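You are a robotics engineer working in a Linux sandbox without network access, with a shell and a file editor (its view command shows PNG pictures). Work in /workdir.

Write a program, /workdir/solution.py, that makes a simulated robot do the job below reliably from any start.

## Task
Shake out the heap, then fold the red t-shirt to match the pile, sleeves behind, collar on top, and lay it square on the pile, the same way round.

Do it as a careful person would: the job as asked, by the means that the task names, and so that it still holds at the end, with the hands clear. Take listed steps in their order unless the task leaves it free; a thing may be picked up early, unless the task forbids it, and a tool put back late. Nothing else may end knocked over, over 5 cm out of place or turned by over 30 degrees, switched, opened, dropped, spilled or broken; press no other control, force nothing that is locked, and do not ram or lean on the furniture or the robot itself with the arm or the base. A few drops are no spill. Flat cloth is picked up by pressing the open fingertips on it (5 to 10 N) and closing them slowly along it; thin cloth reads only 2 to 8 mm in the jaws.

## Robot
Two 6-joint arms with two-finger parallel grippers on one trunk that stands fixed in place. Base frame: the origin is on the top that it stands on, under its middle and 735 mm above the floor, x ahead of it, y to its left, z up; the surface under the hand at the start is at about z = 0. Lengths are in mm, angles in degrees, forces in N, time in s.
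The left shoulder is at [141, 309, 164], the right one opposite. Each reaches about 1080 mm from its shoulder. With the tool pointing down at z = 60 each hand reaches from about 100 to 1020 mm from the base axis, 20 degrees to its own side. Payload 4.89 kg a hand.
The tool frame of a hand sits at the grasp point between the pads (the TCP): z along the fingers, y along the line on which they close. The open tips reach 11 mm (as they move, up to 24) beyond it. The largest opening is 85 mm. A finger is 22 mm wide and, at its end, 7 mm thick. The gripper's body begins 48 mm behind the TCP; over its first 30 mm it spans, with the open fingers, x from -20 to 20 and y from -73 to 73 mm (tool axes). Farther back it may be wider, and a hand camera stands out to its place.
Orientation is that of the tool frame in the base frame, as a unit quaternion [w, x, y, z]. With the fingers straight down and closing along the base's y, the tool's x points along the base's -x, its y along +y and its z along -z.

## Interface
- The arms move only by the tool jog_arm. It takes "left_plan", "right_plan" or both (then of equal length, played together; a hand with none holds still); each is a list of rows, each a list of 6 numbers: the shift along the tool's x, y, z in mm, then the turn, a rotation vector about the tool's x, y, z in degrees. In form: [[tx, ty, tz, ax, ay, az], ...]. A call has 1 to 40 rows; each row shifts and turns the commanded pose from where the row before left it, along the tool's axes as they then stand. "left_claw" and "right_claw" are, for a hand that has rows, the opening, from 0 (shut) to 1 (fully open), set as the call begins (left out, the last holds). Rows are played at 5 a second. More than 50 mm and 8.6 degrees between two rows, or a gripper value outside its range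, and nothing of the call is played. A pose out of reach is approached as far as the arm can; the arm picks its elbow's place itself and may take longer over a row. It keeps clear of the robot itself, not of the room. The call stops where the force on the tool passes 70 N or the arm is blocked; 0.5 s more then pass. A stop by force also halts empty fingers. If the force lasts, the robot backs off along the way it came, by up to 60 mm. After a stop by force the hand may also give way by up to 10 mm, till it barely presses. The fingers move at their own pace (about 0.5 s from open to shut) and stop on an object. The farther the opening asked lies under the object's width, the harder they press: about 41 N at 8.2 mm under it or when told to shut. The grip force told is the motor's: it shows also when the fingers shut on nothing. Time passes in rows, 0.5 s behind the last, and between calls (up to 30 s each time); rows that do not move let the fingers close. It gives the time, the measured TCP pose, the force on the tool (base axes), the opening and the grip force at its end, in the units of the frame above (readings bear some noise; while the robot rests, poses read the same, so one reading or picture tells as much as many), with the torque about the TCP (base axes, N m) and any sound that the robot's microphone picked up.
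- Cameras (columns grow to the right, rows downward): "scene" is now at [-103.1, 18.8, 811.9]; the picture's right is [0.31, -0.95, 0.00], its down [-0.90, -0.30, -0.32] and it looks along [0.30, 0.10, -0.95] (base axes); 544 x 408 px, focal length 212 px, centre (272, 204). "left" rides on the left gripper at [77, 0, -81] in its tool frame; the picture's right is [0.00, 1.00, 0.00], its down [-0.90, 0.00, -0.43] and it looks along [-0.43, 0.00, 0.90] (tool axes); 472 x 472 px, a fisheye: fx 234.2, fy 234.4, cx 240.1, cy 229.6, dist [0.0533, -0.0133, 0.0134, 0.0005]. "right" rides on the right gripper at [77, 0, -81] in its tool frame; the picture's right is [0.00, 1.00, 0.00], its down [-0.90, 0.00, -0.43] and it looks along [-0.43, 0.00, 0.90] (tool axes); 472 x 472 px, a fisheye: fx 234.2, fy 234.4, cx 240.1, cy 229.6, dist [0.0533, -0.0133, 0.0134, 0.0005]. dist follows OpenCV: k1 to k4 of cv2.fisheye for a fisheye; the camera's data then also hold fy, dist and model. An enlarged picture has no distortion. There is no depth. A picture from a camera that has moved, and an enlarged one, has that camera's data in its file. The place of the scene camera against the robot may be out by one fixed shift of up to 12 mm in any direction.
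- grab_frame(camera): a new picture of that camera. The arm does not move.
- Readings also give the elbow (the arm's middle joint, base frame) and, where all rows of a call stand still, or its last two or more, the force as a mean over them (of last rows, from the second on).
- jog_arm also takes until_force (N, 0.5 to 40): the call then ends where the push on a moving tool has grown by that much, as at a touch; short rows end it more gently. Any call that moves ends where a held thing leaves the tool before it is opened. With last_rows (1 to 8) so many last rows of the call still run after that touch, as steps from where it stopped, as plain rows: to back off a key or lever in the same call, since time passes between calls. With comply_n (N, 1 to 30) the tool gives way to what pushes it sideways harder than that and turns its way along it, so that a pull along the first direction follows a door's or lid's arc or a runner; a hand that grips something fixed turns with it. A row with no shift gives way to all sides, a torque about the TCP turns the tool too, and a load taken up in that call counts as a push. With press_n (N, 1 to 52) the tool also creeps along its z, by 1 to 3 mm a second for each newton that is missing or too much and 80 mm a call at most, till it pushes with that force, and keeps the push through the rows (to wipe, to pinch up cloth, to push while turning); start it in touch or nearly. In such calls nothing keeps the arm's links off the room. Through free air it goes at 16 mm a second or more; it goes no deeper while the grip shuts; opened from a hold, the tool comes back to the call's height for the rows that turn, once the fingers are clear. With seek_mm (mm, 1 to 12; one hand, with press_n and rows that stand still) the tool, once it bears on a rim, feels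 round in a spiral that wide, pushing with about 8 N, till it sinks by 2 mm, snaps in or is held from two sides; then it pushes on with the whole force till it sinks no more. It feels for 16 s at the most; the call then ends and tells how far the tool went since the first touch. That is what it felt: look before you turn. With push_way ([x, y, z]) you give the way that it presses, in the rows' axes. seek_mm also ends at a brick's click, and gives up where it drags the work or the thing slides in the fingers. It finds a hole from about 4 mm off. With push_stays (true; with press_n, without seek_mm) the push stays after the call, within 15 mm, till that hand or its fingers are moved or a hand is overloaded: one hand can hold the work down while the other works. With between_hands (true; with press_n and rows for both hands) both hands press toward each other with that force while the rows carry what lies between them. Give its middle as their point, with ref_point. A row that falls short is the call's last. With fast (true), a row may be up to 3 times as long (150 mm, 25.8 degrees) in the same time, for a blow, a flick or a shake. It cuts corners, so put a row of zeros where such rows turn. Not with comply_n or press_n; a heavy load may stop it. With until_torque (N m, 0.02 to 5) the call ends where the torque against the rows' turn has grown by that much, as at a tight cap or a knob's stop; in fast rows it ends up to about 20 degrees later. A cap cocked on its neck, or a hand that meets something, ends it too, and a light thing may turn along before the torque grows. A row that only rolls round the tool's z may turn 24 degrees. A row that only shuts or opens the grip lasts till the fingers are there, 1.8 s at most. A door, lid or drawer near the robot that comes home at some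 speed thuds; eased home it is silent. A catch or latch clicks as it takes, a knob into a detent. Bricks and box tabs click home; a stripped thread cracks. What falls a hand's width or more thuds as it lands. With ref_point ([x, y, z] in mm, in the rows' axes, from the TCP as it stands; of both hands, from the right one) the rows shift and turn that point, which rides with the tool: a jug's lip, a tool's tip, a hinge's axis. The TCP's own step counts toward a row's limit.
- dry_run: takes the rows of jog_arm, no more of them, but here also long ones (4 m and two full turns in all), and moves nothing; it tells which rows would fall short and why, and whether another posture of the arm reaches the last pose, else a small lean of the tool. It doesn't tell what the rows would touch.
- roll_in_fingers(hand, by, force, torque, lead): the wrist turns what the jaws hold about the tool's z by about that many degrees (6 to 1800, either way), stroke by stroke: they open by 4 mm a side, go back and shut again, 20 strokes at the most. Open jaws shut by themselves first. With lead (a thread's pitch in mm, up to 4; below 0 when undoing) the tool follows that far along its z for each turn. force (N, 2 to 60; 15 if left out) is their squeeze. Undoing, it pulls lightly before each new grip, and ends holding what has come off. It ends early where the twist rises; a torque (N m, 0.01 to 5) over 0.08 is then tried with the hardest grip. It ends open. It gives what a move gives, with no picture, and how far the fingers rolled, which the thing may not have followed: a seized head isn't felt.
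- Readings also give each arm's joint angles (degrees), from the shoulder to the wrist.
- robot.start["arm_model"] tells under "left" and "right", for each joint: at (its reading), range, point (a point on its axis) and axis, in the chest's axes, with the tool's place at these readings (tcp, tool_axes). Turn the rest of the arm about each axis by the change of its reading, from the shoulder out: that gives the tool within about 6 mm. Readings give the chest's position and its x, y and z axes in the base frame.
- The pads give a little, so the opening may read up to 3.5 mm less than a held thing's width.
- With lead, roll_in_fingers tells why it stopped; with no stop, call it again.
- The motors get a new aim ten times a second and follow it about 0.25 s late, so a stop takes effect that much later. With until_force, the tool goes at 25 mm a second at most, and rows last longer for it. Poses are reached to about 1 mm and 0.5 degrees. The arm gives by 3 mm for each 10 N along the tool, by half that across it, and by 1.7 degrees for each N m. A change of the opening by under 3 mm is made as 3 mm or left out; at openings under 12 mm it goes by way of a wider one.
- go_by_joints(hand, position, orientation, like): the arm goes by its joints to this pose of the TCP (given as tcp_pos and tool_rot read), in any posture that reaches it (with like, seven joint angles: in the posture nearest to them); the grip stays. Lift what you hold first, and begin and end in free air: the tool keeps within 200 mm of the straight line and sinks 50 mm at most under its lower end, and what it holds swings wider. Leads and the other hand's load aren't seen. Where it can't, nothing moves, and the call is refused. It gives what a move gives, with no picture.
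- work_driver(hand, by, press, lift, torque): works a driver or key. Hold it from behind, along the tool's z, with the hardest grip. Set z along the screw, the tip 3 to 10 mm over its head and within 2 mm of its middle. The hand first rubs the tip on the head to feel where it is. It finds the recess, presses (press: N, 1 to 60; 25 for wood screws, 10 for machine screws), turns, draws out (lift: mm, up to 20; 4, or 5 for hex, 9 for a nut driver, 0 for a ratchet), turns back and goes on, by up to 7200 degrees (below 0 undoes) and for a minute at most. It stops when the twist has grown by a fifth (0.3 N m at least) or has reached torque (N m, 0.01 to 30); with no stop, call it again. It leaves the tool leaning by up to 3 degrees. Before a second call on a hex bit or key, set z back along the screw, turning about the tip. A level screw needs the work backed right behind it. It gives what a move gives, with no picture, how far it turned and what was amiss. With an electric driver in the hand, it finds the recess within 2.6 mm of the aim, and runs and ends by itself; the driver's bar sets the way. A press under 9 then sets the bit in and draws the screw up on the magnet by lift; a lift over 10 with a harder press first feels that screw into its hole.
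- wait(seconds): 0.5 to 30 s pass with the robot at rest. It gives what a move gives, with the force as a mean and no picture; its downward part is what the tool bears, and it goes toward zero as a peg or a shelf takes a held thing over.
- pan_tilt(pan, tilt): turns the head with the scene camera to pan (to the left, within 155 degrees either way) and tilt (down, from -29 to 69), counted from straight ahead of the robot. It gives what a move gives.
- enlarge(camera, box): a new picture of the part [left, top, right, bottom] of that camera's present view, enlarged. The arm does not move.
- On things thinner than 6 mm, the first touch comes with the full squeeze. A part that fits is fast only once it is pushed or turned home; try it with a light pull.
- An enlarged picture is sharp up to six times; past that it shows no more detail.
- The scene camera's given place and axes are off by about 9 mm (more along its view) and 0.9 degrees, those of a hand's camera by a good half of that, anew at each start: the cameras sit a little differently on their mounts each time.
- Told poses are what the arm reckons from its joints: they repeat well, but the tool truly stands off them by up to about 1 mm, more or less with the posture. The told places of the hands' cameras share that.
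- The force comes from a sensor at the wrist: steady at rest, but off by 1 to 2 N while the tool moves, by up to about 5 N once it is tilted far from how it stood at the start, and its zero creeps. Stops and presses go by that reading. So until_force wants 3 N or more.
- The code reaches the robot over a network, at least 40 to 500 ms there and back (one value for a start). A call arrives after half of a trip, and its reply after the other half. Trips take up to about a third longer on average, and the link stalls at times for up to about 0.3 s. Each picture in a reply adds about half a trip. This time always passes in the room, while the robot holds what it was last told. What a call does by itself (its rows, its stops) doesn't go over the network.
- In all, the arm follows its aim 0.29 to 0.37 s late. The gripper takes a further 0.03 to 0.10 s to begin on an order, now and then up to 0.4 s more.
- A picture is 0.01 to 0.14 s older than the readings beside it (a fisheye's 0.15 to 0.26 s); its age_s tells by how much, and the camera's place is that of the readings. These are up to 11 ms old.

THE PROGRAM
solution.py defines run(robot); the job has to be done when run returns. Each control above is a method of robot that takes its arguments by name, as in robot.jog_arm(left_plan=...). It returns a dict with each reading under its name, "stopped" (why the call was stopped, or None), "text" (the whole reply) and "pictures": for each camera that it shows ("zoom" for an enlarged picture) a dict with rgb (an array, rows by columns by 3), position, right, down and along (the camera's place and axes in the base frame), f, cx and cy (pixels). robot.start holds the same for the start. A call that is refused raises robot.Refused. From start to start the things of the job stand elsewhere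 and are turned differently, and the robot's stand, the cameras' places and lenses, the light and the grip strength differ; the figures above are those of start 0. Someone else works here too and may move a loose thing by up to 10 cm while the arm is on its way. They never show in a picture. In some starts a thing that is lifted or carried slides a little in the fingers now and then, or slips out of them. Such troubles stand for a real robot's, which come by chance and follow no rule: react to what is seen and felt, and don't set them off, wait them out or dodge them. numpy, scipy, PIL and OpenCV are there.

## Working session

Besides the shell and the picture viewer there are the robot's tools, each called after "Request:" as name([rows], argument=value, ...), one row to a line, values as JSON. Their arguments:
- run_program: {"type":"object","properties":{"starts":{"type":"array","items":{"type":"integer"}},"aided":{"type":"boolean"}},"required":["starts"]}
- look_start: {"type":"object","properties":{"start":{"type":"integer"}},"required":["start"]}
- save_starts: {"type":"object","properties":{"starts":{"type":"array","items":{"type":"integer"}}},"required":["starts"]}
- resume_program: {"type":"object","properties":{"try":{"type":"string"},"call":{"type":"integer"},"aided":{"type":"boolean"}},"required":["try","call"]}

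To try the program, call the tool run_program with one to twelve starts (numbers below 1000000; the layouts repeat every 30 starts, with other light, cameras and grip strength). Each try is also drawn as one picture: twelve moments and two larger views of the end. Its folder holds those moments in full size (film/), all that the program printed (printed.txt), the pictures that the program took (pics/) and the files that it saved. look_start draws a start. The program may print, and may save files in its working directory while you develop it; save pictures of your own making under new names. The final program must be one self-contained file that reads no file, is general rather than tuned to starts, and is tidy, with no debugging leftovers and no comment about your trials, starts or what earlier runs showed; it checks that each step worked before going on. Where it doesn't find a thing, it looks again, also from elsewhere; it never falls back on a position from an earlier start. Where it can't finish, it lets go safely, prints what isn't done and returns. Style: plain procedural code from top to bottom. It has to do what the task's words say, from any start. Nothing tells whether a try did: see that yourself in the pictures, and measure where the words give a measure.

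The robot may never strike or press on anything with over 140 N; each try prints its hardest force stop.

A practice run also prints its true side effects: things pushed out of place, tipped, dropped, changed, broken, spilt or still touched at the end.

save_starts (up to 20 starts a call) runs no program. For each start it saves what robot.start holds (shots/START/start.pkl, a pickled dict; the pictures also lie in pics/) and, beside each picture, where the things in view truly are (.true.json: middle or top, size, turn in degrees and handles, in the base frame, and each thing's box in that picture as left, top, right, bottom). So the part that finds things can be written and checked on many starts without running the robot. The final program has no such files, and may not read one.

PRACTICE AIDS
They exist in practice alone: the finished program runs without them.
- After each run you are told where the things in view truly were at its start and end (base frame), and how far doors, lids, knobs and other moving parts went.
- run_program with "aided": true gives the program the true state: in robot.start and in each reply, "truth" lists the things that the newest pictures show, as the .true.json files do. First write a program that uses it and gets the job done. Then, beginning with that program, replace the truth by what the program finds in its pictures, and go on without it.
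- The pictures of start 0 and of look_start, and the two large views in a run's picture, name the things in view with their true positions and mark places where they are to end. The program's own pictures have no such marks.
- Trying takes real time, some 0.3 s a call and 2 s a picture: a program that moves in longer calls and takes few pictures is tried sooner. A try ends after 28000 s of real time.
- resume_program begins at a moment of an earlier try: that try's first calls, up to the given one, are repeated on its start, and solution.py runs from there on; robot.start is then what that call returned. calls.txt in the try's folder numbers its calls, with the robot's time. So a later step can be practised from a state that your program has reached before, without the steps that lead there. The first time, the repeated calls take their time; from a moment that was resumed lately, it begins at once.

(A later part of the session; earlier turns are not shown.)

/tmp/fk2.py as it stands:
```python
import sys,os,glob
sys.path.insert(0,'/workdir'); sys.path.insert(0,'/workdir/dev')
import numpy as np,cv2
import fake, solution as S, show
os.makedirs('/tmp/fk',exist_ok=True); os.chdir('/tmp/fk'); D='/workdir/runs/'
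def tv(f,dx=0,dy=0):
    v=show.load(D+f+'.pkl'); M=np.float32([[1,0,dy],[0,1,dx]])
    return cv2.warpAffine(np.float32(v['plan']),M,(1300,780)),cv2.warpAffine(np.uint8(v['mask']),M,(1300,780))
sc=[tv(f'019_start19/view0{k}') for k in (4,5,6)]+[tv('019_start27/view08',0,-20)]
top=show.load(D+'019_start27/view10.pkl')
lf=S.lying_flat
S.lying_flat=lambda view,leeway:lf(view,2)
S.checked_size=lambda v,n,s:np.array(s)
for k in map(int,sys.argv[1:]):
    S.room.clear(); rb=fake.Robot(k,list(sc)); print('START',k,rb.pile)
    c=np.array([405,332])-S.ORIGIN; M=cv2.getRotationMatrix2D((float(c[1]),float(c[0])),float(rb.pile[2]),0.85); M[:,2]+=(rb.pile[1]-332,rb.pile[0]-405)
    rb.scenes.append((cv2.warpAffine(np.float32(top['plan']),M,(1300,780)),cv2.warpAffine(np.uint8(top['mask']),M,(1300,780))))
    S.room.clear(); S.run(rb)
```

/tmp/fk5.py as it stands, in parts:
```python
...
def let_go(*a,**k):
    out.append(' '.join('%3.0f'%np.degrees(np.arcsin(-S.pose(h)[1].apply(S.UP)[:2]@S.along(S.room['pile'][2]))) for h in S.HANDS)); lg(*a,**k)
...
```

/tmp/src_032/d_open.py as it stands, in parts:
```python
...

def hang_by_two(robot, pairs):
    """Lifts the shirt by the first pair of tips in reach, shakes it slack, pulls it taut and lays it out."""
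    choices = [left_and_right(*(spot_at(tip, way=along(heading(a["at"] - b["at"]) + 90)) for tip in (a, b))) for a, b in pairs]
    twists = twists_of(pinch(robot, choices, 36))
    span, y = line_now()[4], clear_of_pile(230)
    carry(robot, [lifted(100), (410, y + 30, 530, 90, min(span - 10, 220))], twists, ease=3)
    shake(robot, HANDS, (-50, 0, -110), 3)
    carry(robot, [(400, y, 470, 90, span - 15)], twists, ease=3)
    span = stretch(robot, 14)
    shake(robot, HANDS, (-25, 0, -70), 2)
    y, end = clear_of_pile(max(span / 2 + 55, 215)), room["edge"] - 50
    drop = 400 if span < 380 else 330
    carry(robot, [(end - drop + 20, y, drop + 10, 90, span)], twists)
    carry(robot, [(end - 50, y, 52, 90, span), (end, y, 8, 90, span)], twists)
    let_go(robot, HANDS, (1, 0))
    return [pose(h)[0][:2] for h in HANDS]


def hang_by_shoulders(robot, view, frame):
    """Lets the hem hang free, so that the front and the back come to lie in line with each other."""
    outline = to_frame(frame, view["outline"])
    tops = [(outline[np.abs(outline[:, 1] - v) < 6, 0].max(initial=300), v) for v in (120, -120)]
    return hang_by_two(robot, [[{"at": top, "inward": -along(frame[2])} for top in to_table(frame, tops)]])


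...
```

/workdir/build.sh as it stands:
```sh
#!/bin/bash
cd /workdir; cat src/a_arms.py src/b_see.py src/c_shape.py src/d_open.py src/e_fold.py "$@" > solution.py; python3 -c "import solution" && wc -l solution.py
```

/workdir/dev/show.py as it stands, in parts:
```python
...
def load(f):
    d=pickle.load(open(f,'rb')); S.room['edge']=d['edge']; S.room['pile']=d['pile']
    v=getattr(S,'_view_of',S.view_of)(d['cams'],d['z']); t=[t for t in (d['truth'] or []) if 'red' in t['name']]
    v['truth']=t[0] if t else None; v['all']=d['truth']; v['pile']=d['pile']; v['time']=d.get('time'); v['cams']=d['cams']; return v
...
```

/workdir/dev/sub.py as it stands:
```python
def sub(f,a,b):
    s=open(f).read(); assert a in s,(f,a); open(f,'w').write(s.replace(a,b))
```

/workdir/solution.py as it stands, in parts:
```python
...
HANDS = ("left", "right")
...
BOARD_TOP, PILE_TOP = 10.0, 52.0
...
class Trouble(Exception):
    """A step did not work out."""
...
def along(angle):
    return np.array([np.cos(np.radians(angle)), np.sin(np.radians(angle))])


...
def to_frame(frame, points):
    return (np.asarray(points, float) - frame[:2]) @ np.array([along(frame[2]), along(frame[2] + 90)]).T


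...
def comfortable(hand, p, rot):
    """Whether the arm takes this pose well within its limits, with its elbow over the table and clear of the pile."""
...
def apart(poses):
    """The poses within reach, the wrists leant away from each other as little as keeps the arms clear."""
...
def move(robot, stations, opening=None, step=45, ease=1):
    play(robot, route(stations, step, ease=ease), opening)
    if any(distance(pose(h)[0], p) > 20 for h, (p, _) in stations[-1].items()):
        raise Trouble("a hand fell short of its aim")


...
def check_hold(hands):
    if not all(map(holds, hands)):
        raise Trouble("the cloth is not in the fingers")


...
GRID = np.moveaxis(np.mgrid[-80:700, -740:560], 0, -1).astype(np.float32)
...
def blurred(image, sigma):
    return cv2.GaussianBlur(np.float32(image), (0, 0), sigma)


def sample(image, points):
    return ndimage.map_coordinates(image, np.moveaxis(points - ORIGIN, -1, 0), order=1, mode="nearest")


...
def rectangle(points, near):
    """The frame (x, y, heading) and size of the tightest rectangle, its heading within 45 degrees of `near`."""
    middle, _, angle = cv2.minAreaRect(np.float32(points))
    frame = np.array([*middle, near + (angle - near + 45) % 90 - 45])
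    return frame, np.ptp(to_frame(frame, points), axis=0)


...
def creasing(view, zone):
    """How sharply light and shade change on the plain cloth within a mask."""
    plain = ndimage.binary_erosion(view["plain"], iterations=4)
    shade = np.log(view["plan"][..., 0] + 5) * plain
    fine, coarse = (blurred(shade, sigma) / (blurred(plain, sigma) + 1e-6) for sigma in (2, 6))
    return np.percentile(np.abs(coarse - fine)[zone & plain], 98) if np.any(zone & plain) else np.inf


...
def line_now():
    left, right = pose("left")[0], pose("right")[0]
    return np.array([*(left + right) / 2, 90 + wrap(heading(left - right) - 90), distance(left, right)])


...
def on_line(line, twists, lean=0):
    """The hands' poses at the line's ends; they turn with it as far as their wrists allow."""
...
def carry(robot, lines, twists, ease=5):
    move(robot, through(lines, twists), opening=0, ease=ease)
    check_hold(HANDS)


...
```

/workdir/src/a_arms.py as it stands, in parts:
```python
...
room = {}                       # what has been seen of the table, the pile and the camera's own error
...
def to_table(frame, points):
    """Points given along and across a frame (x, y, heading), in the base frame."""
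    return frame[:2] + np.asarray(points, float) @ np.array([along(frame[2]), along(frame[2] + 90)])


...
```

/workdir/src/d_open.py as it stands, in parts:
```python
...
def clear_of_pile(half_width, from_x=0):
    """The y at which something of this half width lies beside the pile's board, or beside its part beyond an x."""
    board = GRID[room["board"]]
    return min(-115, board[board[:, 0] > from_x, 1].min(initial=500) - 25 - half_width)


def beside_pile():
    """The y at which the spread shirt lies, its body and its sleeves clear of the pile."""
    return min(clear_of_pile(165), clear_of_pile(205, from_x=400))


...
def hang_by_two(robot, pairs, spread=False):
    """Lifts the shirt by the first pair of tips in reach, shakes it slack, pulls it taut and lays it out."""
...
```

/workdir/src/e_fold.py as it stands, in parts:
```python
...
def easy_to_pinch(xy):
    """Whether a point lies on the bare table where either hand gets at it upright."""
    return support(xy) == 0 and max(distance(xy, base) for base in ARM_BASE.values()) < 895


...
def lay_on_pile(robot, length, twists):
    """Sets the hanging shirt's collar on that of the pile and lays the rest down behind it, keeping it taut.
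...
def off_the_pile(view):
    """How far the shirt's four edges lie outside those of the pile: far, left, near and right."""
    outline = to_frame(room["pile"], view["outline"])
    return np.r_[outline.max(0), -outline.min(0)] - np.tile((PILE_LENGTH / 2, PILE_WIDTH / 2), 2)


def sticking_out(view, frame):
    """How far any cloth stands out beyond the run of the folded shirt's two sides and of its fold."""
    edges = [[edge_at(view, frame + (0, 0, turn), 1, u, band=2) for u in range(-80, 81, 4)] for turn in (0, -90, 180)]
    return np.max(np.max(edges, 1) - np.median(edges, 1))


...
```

```bash
cd /workdir; sed -n 760,1090p solution.py; cat /tmp/col2.py
```

```text
    return min(clear_of_pile(165), clear_of_pile(205, from_x=400))


def spot_at(tip, inset=16, way=None):
    """The point to pinch a corner at, further in where it lies by the pile, and the way along which to shut the fingers."""
    points = [np.minimum(tip["at"] + depth * tip["inward"], (room["edge"] - 18, 450)) for depth in range(inset, 70, 4)]
    xy = next((p for p in points if support(p) == 0), points[-1])
    way = tip["inward"] if way is None else way
    return at(xy, support(xy)), way if way @ tip["inward"] > 0 else -way


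def left_and_right(a, b):
    return dict(zip(HANDS, sorted((a, b), key=lambda spot: -spot[0][1])))


def hang_by_one(robot, tips):
    """Lifts the shirt by the first of the tips in reach, shakes it and draws it out on the table."""
    pinch(robot, [{"right": spot_at(tip)} for tip in tips], 36)
    start, yaw = pose("right")[0], yaw_of(pose("right")[1])
    rising = [shifted(pose("right"), 90 * UP), hover("right", at(start[:2] * 0.8 + WORK * 0.2, 380), yaw),
              hover("right", (410, -130, 670), 20)]
    move(robot, [{"right": p} for p in rising], opening=0, ease=3)
    shake(robot, ["right"], (-60, 0, -120), 4)
    move(robot, [{"right": hover("right", p, 0)} for p in ((410, -60, 530), (410, -550, 60), (410, -600, 28))], ease=5)
    let_go(robot, ["right"], (0, -1))
    return [pose("right")[0][:2]]


def hang_by_two(robot, pairs, spread=False):
    """Lifts the shirt by the first pair of tips in reach, shakes it slack, pulls it taut and lays it out."""
    choices = [left_and_right(*(spot_at(tip, way=along(heading(a["at"] - b["at"]) + 90)) for tip in (a, b))) for a, b in pairs]
    twists = twists_of(pinch(robot, choices, 36))
    span, y = line_now()[4], clear_of_pile(230)
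    carry(robot, [lifted(100), (410, y + 30, 530, 90, min(span - 10, 220))], twists, ease=3)
    shake(robot, HANDS, (-50, 0, -110), 3)
    carry(robot, [(400, y, 470, 90, span - 15)], twists, ease=3)
    span = stretch(robot, 14)
    shake(robot, HANDS, (-25, 0, -70), 2)
    y, end = beside_pile() if spread else clear_of_pile(max(span / 2 + 55, 215)), room["edge"] - 50
    drop = 400 if span < 380 else 330
    carry(robot, [(end - drop + 20, y, drop + 10, 90, span)], twists)
    carry(robot, [(end - 50, y, 52, 90, span), (end, y, 8, 90, span)], twists)
    let_go(robot, HANDS, (1, 0))
    return [pose(h)[0][:2] for h in HANDS]


def hang_by_shoulders(robot, view, frame):
    """Lets the hem hang free, so that the front and the back come to lie in line with each other."""
    outline = to_frame(frame, view["outline"])
    tops = [(outline[np.abs(outline[:, 1] - v) < 6, 0].max(initial=300), v) for v in (120, -120)]
    return hang_by_two(robot, [[{"at": top, "inward": -along(frame[2])} for top in to_table(frame, tops)]], spread=True)


def hang_by_hem(robot, view, corners):
    """Lifts the shirt by its hem, shakes it and draws it over the table's edge till it lies on its front.

    Where that would need crossed arms it is laid down sideways, from where the hands can take it the other way round.
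    """
    toward_collar = frame_on(view, corners)[2]
    line = toward_collar + (-90 if view["front"] else 90)
    spots = [spot_at(corner, 21, along(toward_collar)) for corner in corners]
    left, right = sorted(spots, key=lambda spot: -spot[0][:2] @ along(line))
    choices = [{"left": left, "right": right}, {"left": right, "right": left}]
    grips = pinch(robot, choices if abs(wrap(line - 85)) < 115 else choices[1:], 32)
    twists, y = twists_of(grips), beside_pile()
    carry(robot, [lifted(100), (440, y - 20, 490, 90, line_now()[4] - 12)], twists)
    span = stretch(robot, 7)
    shake(robot, HANDS, (0, 0, -70), 2)
    if distance(grips["left"][0], left[0]) < distance(grips["left"][0], right[0]):
        beyond, end = room["edge"] + 45, room["edge"] - SHIRT_LENGTH + 14
        carry(robot, [(beyond, y, 470, 90, span), (beyond, y, 260, 90, span)], twists)
        carry(robot, [(end + 110, y, 45, 90, span), (end + 40, y, 25, 90, span), (end, y, 6, 90, span)], twists)
        let_go(robot, HANDS, (-1, 0))
        return [pose(h)[0][:2] for h in HANDS]
    for line in (165, 15, 150, 30):
        way = along(line + 90) * np.sign(along(line + 90)[1])
        lines = [(*((390, -90) - back * way), z, line, span) for back, z in ((350, 410), (50, 52), (0, 8))]
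        try:
            stations = through(lines, twists)
        except Trouble:
            continue
        if in_reach(robot, stations):
            carry(robot, lines[:1], twists)
            carry(robot, lines[1:], twists)
            let_go(robot, HANDS, way)
            return [pose(h)[0][:2] for h in HANDS]
    raise Trouble("the hands cannot turn the shirt round")


def open_up(robot, view, held):
    """One more go at opening the shirt by what sticks out of it; `held` is where the hands let go of it last."""
    tips = tips_of(view)
    if len(tips) < 2:
        raise Trouble("the shirt shows no corners")
    a, b = max(combinations(tips, 2), key=lambda ab: distance(ab[0]["at"], ab[1]["at"]) - 200 * (ab[0]["blunt"] + ab[1]["blunt"]))
    across = along(heading(a["at"] - b["at"]) + 90)
    for tip in tips:
        tip["depth"] = abs((tip["at"] - a["at"]) @ across)
    apexes = sorted((t for t in tips if t["depth"] > 120), key=lambda t: 250 * t["blunt"] - t["depth"])
    if apexes and distance(a["at"], b["at"]) > 330:
        pairs = [(apex, end) for apex in apexes for end in sorted((a, b), key=lambda e: distance(e["at"], apex["at"]))
                 if distance(end["at"], apex["at"]) > 200]
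        return hang_by_two(robot, pairs + [(a, b)])
    if distance(a["at"], b["at"]) > 400 and len(held) < 2:
        return hang_by_two(robot, [(a, b)])
    if len(held) == 1:
        return hang_by_one(robot, sorted(tips, key=lambda t: 200 * t["blunt"] - distance(t["at"], held[0])))
    return hang_by_one(robot, sorted(tips, key=lambda t: t["blunt"]))


def shake_out(robot, first):
    """Works the shirt open till it lies flat on its front; gives the view of it and its frame."""
    held, done = [], []
    for _ in range(ROUNDS):
        view = look(robot, WORK if done else first)
        frame = lying_flat(view, leeway=max(0, done.count("hem") - 3) / 3)
        if frame is not None:
            return view, frame
        hem = find_hem(view, held if done[-1:] == ["hem"] else ())
        stuck = (done[-2:] == ["mishap"] * 2 or (done[-3:] == ["corners"] * 3 and not hem)
                 or (done[-1:] == ["shoulders"] and view["mask"].sum() < 112000)
                 or (done[-1:] == ["hem"] and len(done) > 7 and "afresh" not in done[-8:]))
        try:
            if stuck:
                tips = sorted(tips_of(view), key=lambda t: t["blunt"])
                held, step = hang_by_one(robot, tips[done.count("mishap") % 3:] + tips), "afresh"
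            elif not hem:
                held, step = open_up(robot, view, held), "corners"
            elif done[-1:] == ["hem"] and not view["front"] and abs(frame_on(view, hem)[2]) < 20:
                held, step = hang_by_shoulders(robot, view, frame_on(view, hem)), "shoulders"
            else:
                held, step = hang_by_hem(robot, view, hem), "hem"
        except (Trouble, robot.Refused) as trouble:
            print("trying again:", trouble)
            put_down(robot)
            held, step = [], "mishap"
        done.append(step)
    raise Trouble("the shirt would not come to lie flat")


def put_down(robot):
    """Lowers what still hangs from the fingers onto the free part of the table, and draws the hands up."""
    for _ in range(3):
        holding = [h for h in HANDS if holds(h)]
        if holding and max(pose(h)[0][2] for h in holding) > 70:
            half = min(line_now()[4], 260) / 2 * (len(holding) - 1)
            idle = {h: (np.array([500, WORK[1] + SIDE[h] * 400, 450]), down(0)) for h in HANDS}
            with suppress(Trouble, robot.Refused):
                move(robot, [apart(idle | {h: (at(WORK + (0, SIDE[h] * half), z), down(0)) for h in holding})
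                             for z in (600, 40)], ease=3)
    with suppress(Trouble, robot.Refused):
        let_go(robot, HANDS, opening=50)


# ---------------------------------------------------------------- folding

def fold_over(robot, choices, opening):
    """Pinches the cloth and turns it over in a low arc; each choice gives the hands a start and an end point."""
    ways = [way for choice in choices for way in choice.values()]

    def arc(start, rot):
        end = min(ways, key=lambda way: distance(way[0], start))[1]
        height = max(0.38 * distance(start, end), 26)
        return [(start + (end - start) * t + UP * height * 4 * t * (1 - t), leaning(rot, (end - start)[:2], 40 * t))
                for t in (1 - np.cos(np.pi * np.arange(1, 8) / 7)) / 2]

    def stations(grips):
        return [apart(dict(zip(grips, poses))) for poses in zip(*(arc(*grip) for grip in grips.values()))]

    spots = [{h: (start, unit((end - start)[:2])) for h, (start, end) in choice.items()} for choice in choices]
    move(robot, stations(pinch(robot, spots, opening, stations)), opening=0)
    check_hold(HANDS)
    let_go(robot, HANDS, (ways[0][1] - ways[0][0])[:2], opening=30)


def easy_to_pinch(xy):
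    """Whether a point lies on the bare table where either hand gets at it upright."""
    return support(xy) == 0 and max(distance(xy, base) for base in ARM_BASE.values()) < 895


def fold_side(robot, view, frame, side, sleeve_z):
    """Folds one side, with its sleeve, onto the back; a little further at the hem, which is to lie hidden."""
    ways = []
    for u, fold, z in ((320, PILE_WIDTH / 2, sleeve_z), (28, PILE_WIDTH / 2 - 11, 17)):
        v = edge_at(view, frame, side, u) - 12
        while v > 140 and not easy_to_pinch(to_table(frame, (u, side * (v + 4)))):
            v -= 2
        start, end = to_table(frame, [(u, side * v), (u, side * (2 * fold - v))])
        ways.append((at(start, 0), at(end, z)))
    fold_over(robot, [dict(zip(HANDS, ways)), dict(zip(HANDS, ways[::-1]))], 30)
    view = look(robot, tiles=1)
    if np.max(side * to_frame(frame, view["outline"])[:, 1]) > PILE_WIDTH / 2 + 22:
        raise Trouble("a side of the shirt does not stay folded")
    return view


def fold_hem(robot, view, frame):
    """Folds the hem up to just short of the collar, which makes the shirt as long as the pile; gives the way it heads."""
    near, far = to_table(frame, [(u, (edge_at(view, frame, 1, u) - edge_at(view, frame, -1, u)) / 2) for u in (45, 340)])
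    frame = np.r_[near, heading(far - near)]
    outline = to_frame(frame, view["outline"])
    ways = {}
    for h in HANDS:
        v = SIDE[h] * (edge_at(view, frame, SIDE[h], 0) - 24)
        u = outline[np.abs(outline[:, 1] - v) < 5, 0].min(initial=0) + 17
        start, end = to_table(frame, [(u, v), (outline[:, 0].max() - 54, v + HEM_DRIFT)])
        ways[h] = (at(start, 0), at(end, 30))
    fold_over(robot, [ways], 36)
    return frame[2]


# ---------------------------------------------------------------- onto the pile

def lift_by_fold(robot, view, toward_collar, z):
    """Lifts the folded shirt by its fold till it hangs with its front to the robot; gives the hands' twists."""
    frame, (length, _) = rectangle(view["outline"], toward_collar)
    outline = to_frame(frame, view["outline"])
    fold = outline[outline[:, 0] < 40 - length / 2]
    spots = []
    for side in (1, -1):
        v = (fold[:, 1].max() + fold[:, 1].min()) / 2 + side * (np.ptp(fold[:, 1]) / 2 - 24)
        u = fold[np.abs(fold[:, 1] - v) < 5, 0].min(initial=40 - length / 2) + 15
        spots.append((at(to_table(frame, (u, v)), z), along(frame[2])))
    twists = twists_of(pinch(robot, [left_and_right(*spots)], 46))
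    *start, _, line, span = line_now()
    rising = [(*(start + on * along(frame[2])), z + up, line, span) for on, up in ((70, 110), (130, length + 35))]
    carry(robot, rising, twists, ease=3)
    return twists


def lay_on_pile(robot, length, twists):
    """Sets the hanging shirt's collar on that of the pile and lays the rest down behind it, keeping it taut.

    Both hands lean along the cloth alike, as far as they reach; the less they lean, the more of it bends round them.
    """
    pile, high, (x, y, _, line, span) = room["pile"], PILE_TOP + length + 25, line_now()

    def over(short, z):
        return np.array([*to_table(pile, (length / 2 - 24 - short, 0)), z, pile[2] + 90, span])

    ends = {lean: on_line(over(0, PILE_TOP + 26), twists, lean) for lean in range(0, 46, 3)}
    lean = max((lean for lean, poses in ends.items() if all(comfortable(h, *poses[h]) for h in HANDS)), default=0)
    bend = (45 - lean) / 6
    laying = ((length + 5, length - 12, 0), (0.66 * length, 0.66 * length, min(lean, 20)), (60 + bend, 85, min(lean, 35)),
              (22 + bend, 50, lean), (bend, 26, lean))
    carry(robot, [(x, y, high, line, span), over(length + 10, high)], twists)
    move(robot, [apart(on_line(over(short, PILE_TOP + z), twists, by)) for short, z, by in laying], step=30, ease=3)
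    check_hold(HANDS)
    let_go(robot, HANDS, along(pile[2]), opening=36)


def off_the_pile(view):
    """How far the shirt's four edges lie outside those of the pile: far, left, near and right."""
    outline = to_frame(room["pile"], view["outline"])
    return np.r_[outline.max(0), -outline.min(0)] - np.tile((PILE_LENGTH / 2, PILE_WIDTH / 2), 2)


def sticking_out(view, frame):
    """How far any cloth stands out beyond the run of the folded shirt's two sides and of its fold."""
    edges = [[edge_at(view, frame + (0, 0, turn), 1, u, band=2) for u in range(-80, 81, 4)] for turn in (0, -90, 180)]
    return np.max(np.max(edges, 1) - np.median(edges, 1))


def collar_shows(view, frame):
    """Whether the collar's stitched band shows in the middle of the folded shirt's near edge."""
    outline = to_frame(frame, view["outline"])
    middle = (outline[:, 0] < -60) & (np.abs(outline[:, 1]) < 40)
    return np.mean(stitches(view)[middle, 3:].max(1) > 0.012) > 0.55


def lies_neatly(view):
    """Whether the shirt lies square on the pile and smooth, with its collar showing and nothing sticking out."""
    frame, (length, _) = rectangle(view["outline"], room["pile"][2])
    top = ndimage.binary_erosion(view["mask"], iterations=10)
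    top &= np.linalg.norm(to_frame(frame, GRID) + (length / 2, 0), axis=-1) > 88
    return (np.abs(off_the_pile(view)).max() < 22 and abs(frame[2] - room["pile"][2]) < 8
            and sticking_out(view, frame) < 15 and creasing(view, top) < 0.15 and collar_shows(view, frame))


def checked_size(view, near, size):
    measured = rectangle(view["outline"], near)[1]
    if np.any(np.abs(measured - size) > 23):
        raise Trouble(f"the folded shirt measures {np.round(measured)}")
    return measured


def stack(robot, toward_collar):
    """Turns the folded shirt over onto the pile, and lays it anew while it does not lie neatly."""
    find_pile(robot)
    view, z = look(robot, z=14, tiles=1), 4
    length = checked_size(view, toward_collar, (PILE_LENGTH - GAIN_IN_TURNING, PILE_WIDTH))[0]
    for _ in range(3):
        lay_on_pile(robot, length, lift_by_fold(robot, view, toward_collar, z))
        if pile_has_moved(robot):
            raise Trouble("the pile is no longer where it was")
        view = look(robot, room["pile"][:2], z=PILE_TOP + 14)
        if not view["front"]:
            raise Trouble("the shirt's front is not on top")
        checked_size(view, room["pile"][2], (PILE_LENGTH, PILE_WIDTH))
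        if lies_neatly(view):
            return
        toward_collar, z = room["pile"][2] + 180, PILE_TOP + 4
    raise Trouble("the shirt does not lie neatly on the pile")


def run(robot):
    note(robot.start)
    first = LOOKOUTS[1]
    for _ in range(ATTEMPTS):
        try:
            if "board" not in room:
                find_table_edge(robot)
                find_camera_error(robot)
                find_table_edge(robot)
                find_pile(robot)
            view, frame = shake_out(robot, first)
            view = fold_side(robot, view, frame, side=1, sleeve_z=22)
            view = fold_side(robot, view, frame, side=-1, sleeve_z=36)
            stack(robot, fold_hem(robot, view, frame))
            return
        except (Trouble, robot.Refused) as trouble:
            print("this attempt failed:", trouble)
            put_down(robot)
            first = WORK
    print("not done: the shirt does not lie folded on the pile")
import sys,pickle; sys.path.insert(0,'/workdir/dev')
import show,numpy as np,cv2
S=show.S; S.room['edge']=630
from solution import *
def collar_place(view, frame):
    shade = np.log(view["plan"][..., 0] + 5)
    threads = blurred(np.clip(blurred(shade, 2) - blurred(shade, 0.5), 0, 0.1) * ndimage.binary_erosion(view["plain"], iterations=4), 3)
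    band = along(np.arange(-75, 76, 3)).T * (A, B)
    places = np.array(list(product(range(-140, -80, 2), range(-60, 61, 2))))
    strength = np.percentile(sample(threads, to_table(frame, places[:, None] + band)), 30, axis=1)
    k=strength.argmax(); far=np.percentile(sample(threads, to_table(frame+(0,0,180), places[:, None] + band)), 30, axis=1).max()
    return places[k], strength[k], far, band
A,B=float(sys.argv[1]),float(sys.argv[2]); ims=[]
for f in ('/tmp/tops.pkl','/tmp/tops32.pkl'):
  D=pickle.load(open(f,'rb'))
  for n in list(D):
    v=D.pop(n)
    for k in ('plan','mask','plain'):
        big=np.zeros((780,1300)+v[k].shape[2:],np.float32 if k=='plan' else bool); big[250:700,700:1260]=v[k]; v[k]=big
    fr,size=S.rectangle(v['outline'],5); p,s,far,band=collar_place(v,fr)
    print(n,p,'%.4f %.4f'%(s,far),end=' | ')
    im=np.ascontiguousarray(np.uint8(np.clip(v['plan'],0,255)))
    for q in to_table(fr,p+band)[::3]: cv2.circle(im,show.px(q),1,(0,255,255),-1)
    uv=np.stack(np.meshgrid(np.arange(0,-135,-1.),np.arange(120,-120,-1.),indexing='ij'),-1); P=S.to_table(fr,uv)
    im=np.ascontiguousarray(np.dstack([S.sample(im[...,c],P) for c in (2,1,0)])); cv2.putText(im,f'{n} {p[1]}',(3,14),0,0.55,(0,0,0),3); cv2.putText(im,f'{n} {p[1]}',(3,14),0,0.55,(0,255,255),1); ims.append(im)
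show.save(ims,8,0.85)
```

```bash
cd /workdir; cp -r src /tmp/src_pre034; cat dev/sub.py; cat > /tmp/ed34.py <<'EOF'
import sys; sys.path.insert(0,'/workdir/dev')
from sub import sub
E='/workdir/src/e_fold.py'; D='/workdir/src/d_open.py'
sub(E,"while v > 140 and not easy_to_pinch(to_table(frame, (u, side * (v + 4)))):","while v > fold + 30 and not easy_to_pinch(to_table(frame, (u, side * (v + 4)))):")
sub(D,"def hang_by_two(robot, pairs, spread=False):","def hang_by_two(robot, pairs):")
sub(D,'y, end = beside_pile() if spread else clear_of_pile(max(span / 2 + 55, 215)), room["edge"] - 50','y, end = min(beside_pile(), clear_of_pile(span / 2 + 55)), room["edge"] - 50')
sub(D,"for top in to_table(frame, tops)]], spread=True)","for top in to_table(frame, tops)]])")
EOF
python3 /tmp/ed34.py; grep -n "def lay_on_pile" -A22 /tmp/src_032/e_fold.py; ls /tmp/src_0* -d; grep -n "def lay_on_pile" -A22 /tmp/src_027/e_fold.py
```

```text
def sub(f,a,b):
    s=open(f).read(); assert a in s,(f,a); open(f,'w').write(s.replace(a,b))
69:def lay_on_pile(robot, length, twists):
70-    """Sets the hanging shirt's collar on that of the pile and lays the rest down behind it, keeping it taut.
71-
72-    Both hands lean along the cloth alike, as far as they reach; the less they lean, the more of it bends round them.
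73-    """
74-    pile, high, (x, y, _, line, span) = room["pile"], PILE_TOP + length + 25, line_now()
75-
76-    def over(short, z):
77-        return np.array([*to_table(pile, (length / 2 - 24 - short, 0)), z, pile[2] + 90, span])
78-
79-    ends = {lean: on_line(over(0, PILE_TOP + 26), twists, lean) for lean in range(0, 46, 3)}
80-    lean = max((lean for lean, poses in ends.items() if all(comfortable(h, *poses[h]) for h in HANDS)), default=0)
81-    bend = (45 - lean) / 6
82-    laying = ((length + 5, length - 12, 0), (0.66 * length, 0.66 * length, min(lean, 20)), (60 + bend, 85, min(lean, 35)),
83-              (22 + bend, 50, lean), (bend, 26, lean))
84-    carry(robot, [(x, y, high, line, span), over(length + 10, high)], twists)
85-    move(robot, [apart(on_line(over(short, PILE_TOP + z), twists, by)) for short, z, by in laying], step=30, ease=3)
86-    check_hold(HANDS)
87-    let_go(robot, HANDS, along(pile[2]), opening=36)
88-
89-
90-def off_the_pile(view):
91-    """How far the shirt's four edges lie outside those of the pile: far, left, near and right."""
/tmp/src_019
/tmp/src_021
/tmp/src_026
/tmp/src_027
/tmp/src_031
/tmp/src_032
69:def lay_on_pile(robot, length, twists):
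70-    """Sets the hanging shirt's collar on that of the pile and lays the rest down behind it."""
71-    pile, high, (x, y, _, line, span) = room["pile"], PILE_TOP + length + 25, line_now()
72-
73-    def over(short, z):
74-        return np.array([*to_table(pile, (length / 2 - 24 - short, 0)), z, pile[2] + 90, span])
75-
76-    carry(robot, [(x, y, high, line, span), over(length, high)], twists)
77-    laying = ((length - 5, length - 12, 0), (0.72 * length, 0.62 * length, 15), (75, 70, 30), (30, 35, 30), (0, 20, 30))
78-    move(robot, [on_line(over(short, PILE_TOP + z), twists, lean) for short, z, lean in laying], step=30, ease=3)
79-    check_hold(HANDS)
80-    let_go(robot, HANDS, along(pile[2]), opening=36)
81-
82-
83-def off_the_pile(view):
84-    """How far the shirt's four edges lie outside those of the pile: far, left, near and right."""
85-    outline = to_frame(room["pile"], view["outline"])
86-    return np.r_[outline.max(0), -outline.min(0)] - np.tile((PILE_LENGTH / 2, PILE_WIDTH / 2), 2)
87-
88-
89-def sticking_out(view, toward_fold):
90-    """How far any cloth stands out beyond the run of the folded shirt's two sides and of its fold."""
91-    frame, _ = rectangle(view["outline"], toward_fold)
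```

```bash
cd /workdir; cat /tmp/fk5.py; echo ------; cat /tmp/fk2t.py; echo -----; cat dev/ev2.py
```

```text
import sys,os
sys.path.insert(0,'/workdir'); sys.path.insert(0,'/workdir/dev'); os.chdir('/tmp/fk')
import numpy as np, fake, solution as S
def packet(c,a):
    fr=np.r_[c,a]; m=np.all(np.abs(S.to_frame(fr,S.GRID))<(109,92),-1); e=m&~S.ndimage.binary_erosion(m)
    return {'outline':S.GRID[e]}
lg=S.let_go; out=[]
def let_go(*a,**k):
    out.append(' '.join('%3.0f'%np.degrees(np.arcsin(-S.pose(h)[1].apply(S.UP)[:2]@S.along(S.room['pile'][2]))) for h in S.HANDS)); lg(*a,**k)
S.let_go=let_go
for k in range(30):
    rb=fake.Robot(k,[]); S.room.clear(); S.note(rb.start); out.clear()
    S.room.update({'edge':622,'pile':rb.pile,'board':np.all(np.abs(S.to_frame(rb.board,S.GRID))<(140,125),-1)})
    try:
        S.move(rb,[{"left": S.hover("left",(540,260,350),-10),"right":S.hover("right",(477,-190,375),0)}],40)
        a=(-8,0,8)[k%3]; S.lay_on_pile(rb,218,S.lift_by_fold(rb,packet((490,-130),a),a,4))
        S.move(rb,[{"left": S.hover("left",(500,580,330),-10),"right":S.hover("right",S.at(rb.pile[:2]+(77,0),375),0)}],40)
        S.lay_on_pile(rb,218,S.lift_by_fold(rb,packet(rb.pile[:2],rb.pile[2]),rb.pile[2]+180,56))
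        S.move(rb,[{"left": S.hover("left",(500,580,330),-10),"right":S.hover("right",S.at(rb.pile[:2]+(77,0),375),0)}],40)
        print(k,rb.pile,out)
    except S.Trouble as t: print(k,rb.pile,'TROUBLE',t,out)
------
import sys,traceback
src=open('/tmp/fk2.py').read().replace("for k in map","S.ATTEMPTS=1\n_pd=S.put_down\ndef pd(r):\n    traceback.print_exc(limit=-5); _pd(r)\nS.put_down=pd\nfor k in map")
exec(src)
-----
"""independent end-state measure of an unaided run, camera fitted to the true board"""
import sys,glob,json,os; sys.path.insert(0,'/workdir/dev')
import show,numpy as np,cv2
from ev import measures
S=show.S
def cam(f):
    c=json.load(open(f)); c['rgb']=cv2.imread(f[:-5]+'.png')[...,::-1]; c['position']=np.array(c['position']); return c
def truth(k):
    T={}
    for f in glob.glob(f'/workdir/shots/{k%30}/pics/*.true.json'):
        d=json.load(open(f)); d=d if isinstance(d,list) else d.get('things',d)
        for t in d: T[t['name']]=t
    return T
ims=[]
for d in sys.argv[1:]:
    k=int(d.split('start')[-1]); T=truth(k); g=lambda n:next(np.r_[t['centre'][:2],t['yaw']-90] for m,t in T.items() if n in m)
    pile,board=g('cream'),g('board'); fs=sorted(glob.glob(d+'/pics/*.json'),key=lambda f:int(os.path.basename(f).split('_')[0]))
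    S.room.clear(); S.room['edge']=625
    err=None
    for f in [f for f in fs if 'right' in f][::-1][2:]:
        c=cam(f)
        if S.distance(c['position'][:2],pile[:2])>90 or c['along'][0]<0: continue
        b=S.board_in(c)
        if b is None or S.shirt_masks(S.plan_of([c],50))[0][b].sum()>2000: continue
        err=np.zeros(3)
        for _ in range(3):
            cc=dict(c,position=c['position']-err); m,l=S.board_edges(cc,S.board_in(cc))
            err+=np.r_[m-board[:2],(l/280-1)*(cc['position'][2]-10)]
        ref=dict(c,position=c['position']-err); cf,cs=S.pile_in(ref,S.board_in(ref)); break
    zs=[dict(cam(f),position=cam(f)['position']-err) for f in fs[-4:]]
    v=S.view_of(zs,66); v['truth']=None; off,size,turn,stick,fill,fr=measures(v,pile)
    col=S.find_collar(v,S.to_table(fr,(-size[0]/2,0)))
    print(k,'off',np.round(off).astype(int),'size',np.round(size).astype(int),'turn %.0f'%turn,'stick',np.round(stick).astype(int),'fill %.2f'%fill,'collar',None if col is None else round(S.to_frame(fr,col)[1]),'| cream seen',np.round(cs),np.round(S.to_frame(pile,cf[:2])),'pics',len(fs),'err',np.round(S.down(0).inv().apply(err),1))
    def draw(im): cv2.polylines(im,[np.int32([show.px(p) for p in S.to_table(pile,[(114.5,94.5),(-114.5,94.5),(-114.5,-94.5),(114.5,-94.5)])])],True,(255,255,0),1)
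    ims.append(show.tile(v,str(k),165,draw))
show.save(ims,4,1.15)
```

```bash
cd /workdir; cat > /tmp/ed34b.py <<'EOF'
import sys,re; sys.path.insert(0,'/workdir/dev')
from sub import sub
E='/workdir/src/e_fold.py'
s=open(E).read()
a=s.index('def lay_on_pile'); b=s.index('def off_the_pile')
s=s[:a]+'''def lay_on_pile(robot, length, twists):
    """Sets the hanging shirt's collar on that of the pile and lays the rest down behind it.

    It is kept taut, but less so on a turned pile, where a pull would drag its top layer aside.
    Both hands lean along the cloth alike, as far as they reach; the less they lean, the more of it bends round them.
    """
    pile, high, (x, y, _, line, span) = room["pile"], PILE_TOP + length + 25, line_now()

    def over(short, z):
        return np.array([*to_table(pile, (length / 2 - 24 - short, 0)), PILE_TOP + z, pile[2] + 90, span])

    # how far short of the end the hands are, how high over the pile, and how far they would lean
    taut = [(length + 5, length - 12, 0), (0.66 * length, 0.66 * length, 20), (60, 85, 35), (22, 50, 45), (0, 26, 45)]
    slack = [(length - 5, length - 12, 0), (0.72 * length, 0.62 * length, 15), (75, 70, 30), (30, 35, 30), (0, 20, 30)]
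    laying = taut + np.subtract(slack, taut) * np.interp(abs(pile[2]), (6, 18), (0, 1))
    ends = {lean: on_line(over(0, 26), twists, lean) for lean in np.arange(laying[-1, 2], 0, -3)}
    lean = max((lean for lean, poses in ends.items() if all(comfortable(h, *poses[h]) for h in HANDS)), default=0)
    laying[2:, 0] += (laying[-1, 2] - lean) / 6
    carry(robot, [(x, y, high, line, span), over(laying[0, 0] + 5, length + 25)], twists)
    move(robot, [apart(on_line(over(short, z), twists, min(by, lean))) for short, z, by in laying], step=30, ease=3)
    check_hold(HANDS)
    let_go(robot, HANDS, along(pile[2]), opening=36)


'''+s[b:]
s=s.replace('''    pile, high, (x, y, _, line, span) = room["pile"], PILE_TOP + length + 25, line_now()

    def over''','''    pile, (x, y, _, line, span) = room["pile"], line_now()

    def over''').replace("[(x, y, high, line, span), over(laying[0, 0] + 5, length + 25)]","[(x, y, PILE_TOP + length + 25, line, span), over(laying[0, 0] + 5, length + 25)]")
a=s.index('def collar_shows'); b=s.index('def checked_size')
s=s[:a]+'''def collar_in_middle(view):
    """Whether the half circle of the collar's stitches shows in the middle of the folded shirt's near end."""
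    frame, _ = rectangle(view["outline"], room["pile"][2])
    shade = np.log(view["plan"][..., 0] + 5)
    threads = np.clip(blurred(shade, 2) - blurred(shade, 0.5), 0, 0.1) * ndimage.binary_erosion(view["plain"], iterations=4)
    middles = np.array(list(product(range(-140, -80, 2), range(-60, 61, 2))))
    arcs = to_table(frame, middles[:, None] + 50 * along(np.arange(-75, 76, 3)).T)
    strength = np.percentile(sample(blurred(threads, 3), arcs), 30, axis=1)
    return strength.max() > 0.011 and abs(middles[strength.argmax(), 1]) <= 20


def lies_neatly(view):
    """Whether the shirt lies square on the pile and smooth, with nothing sticking out."""
    frame, (length, _) = rectangle(view["outline"], room["pile"][2])
    top = ndimage.binary_erosion(view["mask"], iterations=10)
    top &= np.linalg.norm(to_frame(frame, GRID) + (length / 2, 0), axis=-1) > 88
    return (np.abs(off_the_pile(view)).max() < 22 and abs(frame[2] - room["pile"][2]) < 8
            and sticking_out(view, frame) < 15 and creasing(view, top) < 0.15)


'''+s[b:]
s=s.replace('''        if not view["front"]:
            raise Trouble("the shirt's front is not on top")
''','''        if not view["front"] or not collar_in_middle(view):
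            raise Trouble("the shirt's front with its collar does not show in the middle on top")
''')
open(E,'w').write(s)
EOF
python3 /tmp/ed34b.py; ./build.sh; awk 'length>130{print FILENAME": "FNR" "length}' solution.py; python3 -m pyflakes solution.py 2>&1 | head; (time python3 /tmp/fk5.py) 2>&1 | tail -36
```

```text
1091 solution.py
python3.13: No module named pyflakes
0 [419. 274.  -9.] [' 41  41', ' 41  41']
1 [348. 295.   7.] [' 35  35', ' 35  35']
2 [408. 309.   5.] [' 21  21', ' 21  21']
3 [396. 247.   5.] [' 36  36', ' 36  36']
4 [384. 213.  -9.] [' 41  41', ' 41  41']
5 [423. 260.   6.] [' 27  27', ' 27  27']
6 [353. 308.  10.] [' 25  25', ' 25  25']
7 [419. 290.  21.] [' 12  12', ' 12  12']
8 [439. 182.   9.] [' 35  35', ' 35  35']
9 [460. 284.   0.] [' 21  21', ' 21  21']
10 [373. 273.   5.] [' 36  36', ' 36  36']
11 [402. 284.   6.] [' 27  27', ' 27  27']
12 [367. 298.  16.] [' 21  20', ' 21  20']
13 [394. 254.   2.] [' 39  39', ' 39  39']
14 [407. 306.  -3.] [' 33  33', ' 33  33']
15 [401. 282.  10.] [' 25  25', ' 25  25']
16 [396. 249.  17.] [' 25  25', ' 25  25']
17 [366. 290. -15.] [' 34  34', ' 34  34']
18 [445. 220.  -6.] [' 45  45', ' 45  45']
   !! left scene 0 [360. 477. 300.] [ 306.  416. -114.  -38.]
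19 [419. 190.  22.] [' 27  27', ' 27  27']
20 [374. 281. -12.] [' 37  37', ' 38  37']
21 [408. 267.  30.] [' 12  12', ' 12  12']
22 [360. 288. -11.] [' 39  39', ' 39  39']
23 [401. 221. -11.] [' 39  39', ' 39  39']
24 [405. 206.  -6.] [' 45  45', ' 45  45']
25 [441. 277.   5.] [' 21  21', ' 21  21']
26 [389. 238.   4.] [' 42  42', ' 42  42']
27 [398. 321.   1.] [' 24  24', ' 24  24']
28 [377. 200.   6.] [' 45  45', ' 45  45']
29 [388. 274.   3.] [' 36  36', ' 36  36']

real	0m18.789s
user	0m18.464s
sys	0m0.329s
```

```bash
cd /workdir; cat > /tmp/col3.py <<'EOF'
import sys,pickle; sys.path.insert(0,'/workdir/dev'); sys.path.insert(0,'/workdir')
import numpy as np, solution as S
S.room['edge']=630
for f in ('/tmp/tops.pkl','/tmp/tops32.pkl'):
  D=pickle.load(open(f,'rb'))
  for n in list(D):
    v=D.pop(n)
    for k in ('plan','mask','plain'):
        big=np.zeros((780,1300)+v[k].shape[2:],np.float32 if k=='plan' else bool); big[250:700,700:1260]=v[k]; v[k]=big
    S.room['pile']=np.array([0,0,5.])
    print(n,'Y' if S.collar_in_middle(v) else 'NO',end=' | ')
EOF
python3 /tmp/col3.py; echo; cat /tmp/fk2.py | tail -20
```

```text
66/184 Y | 67/179 Y | 68/176 Y | 69/213 Y | 70/161 Y | 71/199 Y | 72/318 Y | 73/138 Y | 74/183 Y | 75/161 Y | 76/183 Y | 77/205 Y | 78/180 Y | 79/701 Y | 79/717 Y | 79/734 Y | 79/743 Y | 80/160 Y | 81/176 Y | 81/195 Y | 81/213 Y | 81/223 Y | 81/327 Y | 81/344 Y | 81/361 Y | 81/370 Y | 81/583 Y | 82/178 Y | 83/163 Y | 83/181 Y | 84/509 Y | 85/168 Y | 85/178 Y | 85/300 Y | 86/165 Y | 86/183 Y | 86/192 Y | 86/484 Y | 86/501 Y | 86/518 Y | 86/527 Y | 86/678 Y | 86/694 Y | 87/160 Y | 87/179 Y | 88/181 Y | 89/188 Y | 89/198 Y | 89/467 Y | 102/187 Y | 106/163 Y | 109/376 Y | 109/392 NO | 109/409 NO | 109/419 NO | 109/637 Y | 111/182 Y | 116/206 Y | 90/145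 Y | 91/191 Y | 92/168 Y | 93/158 Y | 94/285 Y | 95/163 Y | 97/199 NO | 
import sys,os,glob
sys.path.insert(0,'/workdir'); sys.path.insert(0,'/workdir/dev')
import numpy as np,cv2
import fake, solution as S, show
os.makedirs('/tmp/fk',exist_ok=True); os.chdir('/tmp/fk'); D='/workdir/runs/'
def tv(f,dx=0,dy=0):
    v=show.load(D+f+'.pkl'); M=np.float32([[1,0,dy],[0,1,dx]])
    return cv2.warpAffine(np.float32(v['plan']),M,(1300,780)),cv2.warpAffine(np.uint8(v['mask']),M,(1300,780))
sc=[tv(f'019_start19/view0{k}') for k in (4,5,6)]+[tv('019_start27/view08',0,-20)]
top=show.load(D+'019_start27/view10.pkl')
lf=S.lying_flat
S.lying_flat=lambda view,leeway:lf(view,2)
S.checked_size=lambda v,n,s:np.array(s)
for k in map(int,sys.argv[1:]):
    S.room.clear(); rb=fake.Robot(k,list(sc)); print('START',k,rb.pile)
    c=np.array([405,332])-S.ORIGIN; M=cv2.getRotationMatrix2D((float(c[1]),float(c[0])),float(rb.pile[2]),0.85); M[:,2]+=(rb.pile[1]-332,rb.pile[0]-405)
    rb.scenes.append((cv2.warpAffine(np.float32(top['plan']),M,(1300,780)),cv2.warpAffine(np.uint8(top['mask']),M,(1300,780))))
    S.room.clear(); S.run(rb)
```

```bash
cd /workdir; grep -n '"!!\|!! ' -B6 -A3 dev/fake.py | head -50; mkdir -p /tmp/old; cp /tmp/solution_032.py /tmp/old/solution.py; sed "s#sys.path.insert(0,'/workdir');#sys.path.insert(0,'/tmp/old');#" /tmp/fk5.py > /tmp/fk5old.py; python3 /tmp/fk5old.py 2>&1 | grep -A1 '!!'; (time python3 /tmp/fk2t.py 0 7 8 19 21 24) 2>&1 | grep -v "^  \|Traceback" | tail -30
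```

```text
38-                s.p[h]=s.p[h]+s.r[h].apply(row[:3]); s.r[h]=s.r[h]*R.from_rotvec(row[3:],degrees=True)
39-                P=(s.p[h]+23*s.r[h].apply([0,0,1]),s.r[h]); J=S.joints(h,*P); rad,sp,ex,ro=S.distance(J[4][:2],J[0][:2]),S.distance(J[2],J[0]),J[1][0],S.roll_of(h,*P)
40-                if rad<150 or not 150<sp<810 or abs(ro)>172 or (h=='left' and ex<-100):
41-                    key=(h,s.i,round(s.t))
42-                    if key not in s.bad: print('   !!',h,'scene',s.i,np.round(s.p[h]),np.round([rad,sp,ex,ro])); s.bad.add(key)
43-            d=S.clearance({h:(s.p[h]+23*s.r[h].apply([0,0,1]),s.r[h]) for h in S.HANDS})
44:            if d<8 and ('c',round(s.t)) not in s.bad: s.bad.add(('c',round(s.t))); print('   !! clearance',round(d),'scene',s.i,np.round(s.p['left']),np.round(s.p['right']))
45-        s.t+=0.2*max(n)+0.7
46-        if press_n:
47-            if max(n)==7:
   !! left scene 0 [360. 477. 300.] [ 306.  416. -114.  -38.]
19 [419. 190.  22.] [' 27  27', ' 27  27']
solution.Trouble: the shirt does not lie neatly on the pile
solution.Trouble: the shirt does not lie neatly on the pile
solution.Trouble: the shirt does not lie neatly on the pile
solution.Trouble: the shirt does not lie neatly on the pile
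solution.Trouble: the shirt does not lie neatly on the pile
solution.Trouble: the shirt does not lie neatly on the pile
START 0 [419. 274.  -9.]
this attempt failed: the shirt does not lie neatly on the pile
not done: the shirt does not lie folded on the pile
START 7 [419. 290.  21.]
this attempt failed: the shirt does not lie neatly on the pile
not done: the shirt does not lie folded on the pile
START 8 [439. 182.   9.]
this attempt failed: the shirt does not lie neatly on the pile
not done: the shirt does not lie folded on the pile
START 19 [419. 190.  22.]
this attempt failed: the shirt does not lie neatly on the pile
not done: the shirt does not lie folded on the pile
START 21 [408. 267.  30.]
this attempt failed: the shirt does not lie neatly on the pile
not done: the shirt does not lie folded on the pile
START 24 [405. 206.  -6.]
this attempt failed: the shirt does not lie neatly on the pile
not done: the shirt does not lie folded on the pile

real	0m51.792s
user	0m48.423s
sys	0m2.755s
```

```bash
cd /workdir; ./build.sh; cp solution.py /tmp/solution_034.py; rm -rf /tmp/src_034; cp -r src /tmp/src_034; ls; grep -n "print(\|open(\|truth\|pickle" solution.py
```

```text
1091 solution.py
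build.sh
dev
pics
runs
shots
solution.py
src
start0
893:            print("trying again:", trouble)
1088:            print("this attempt failed:", trouble)
1091:    print("not done: the shirt does not lie folded on the pile")
```

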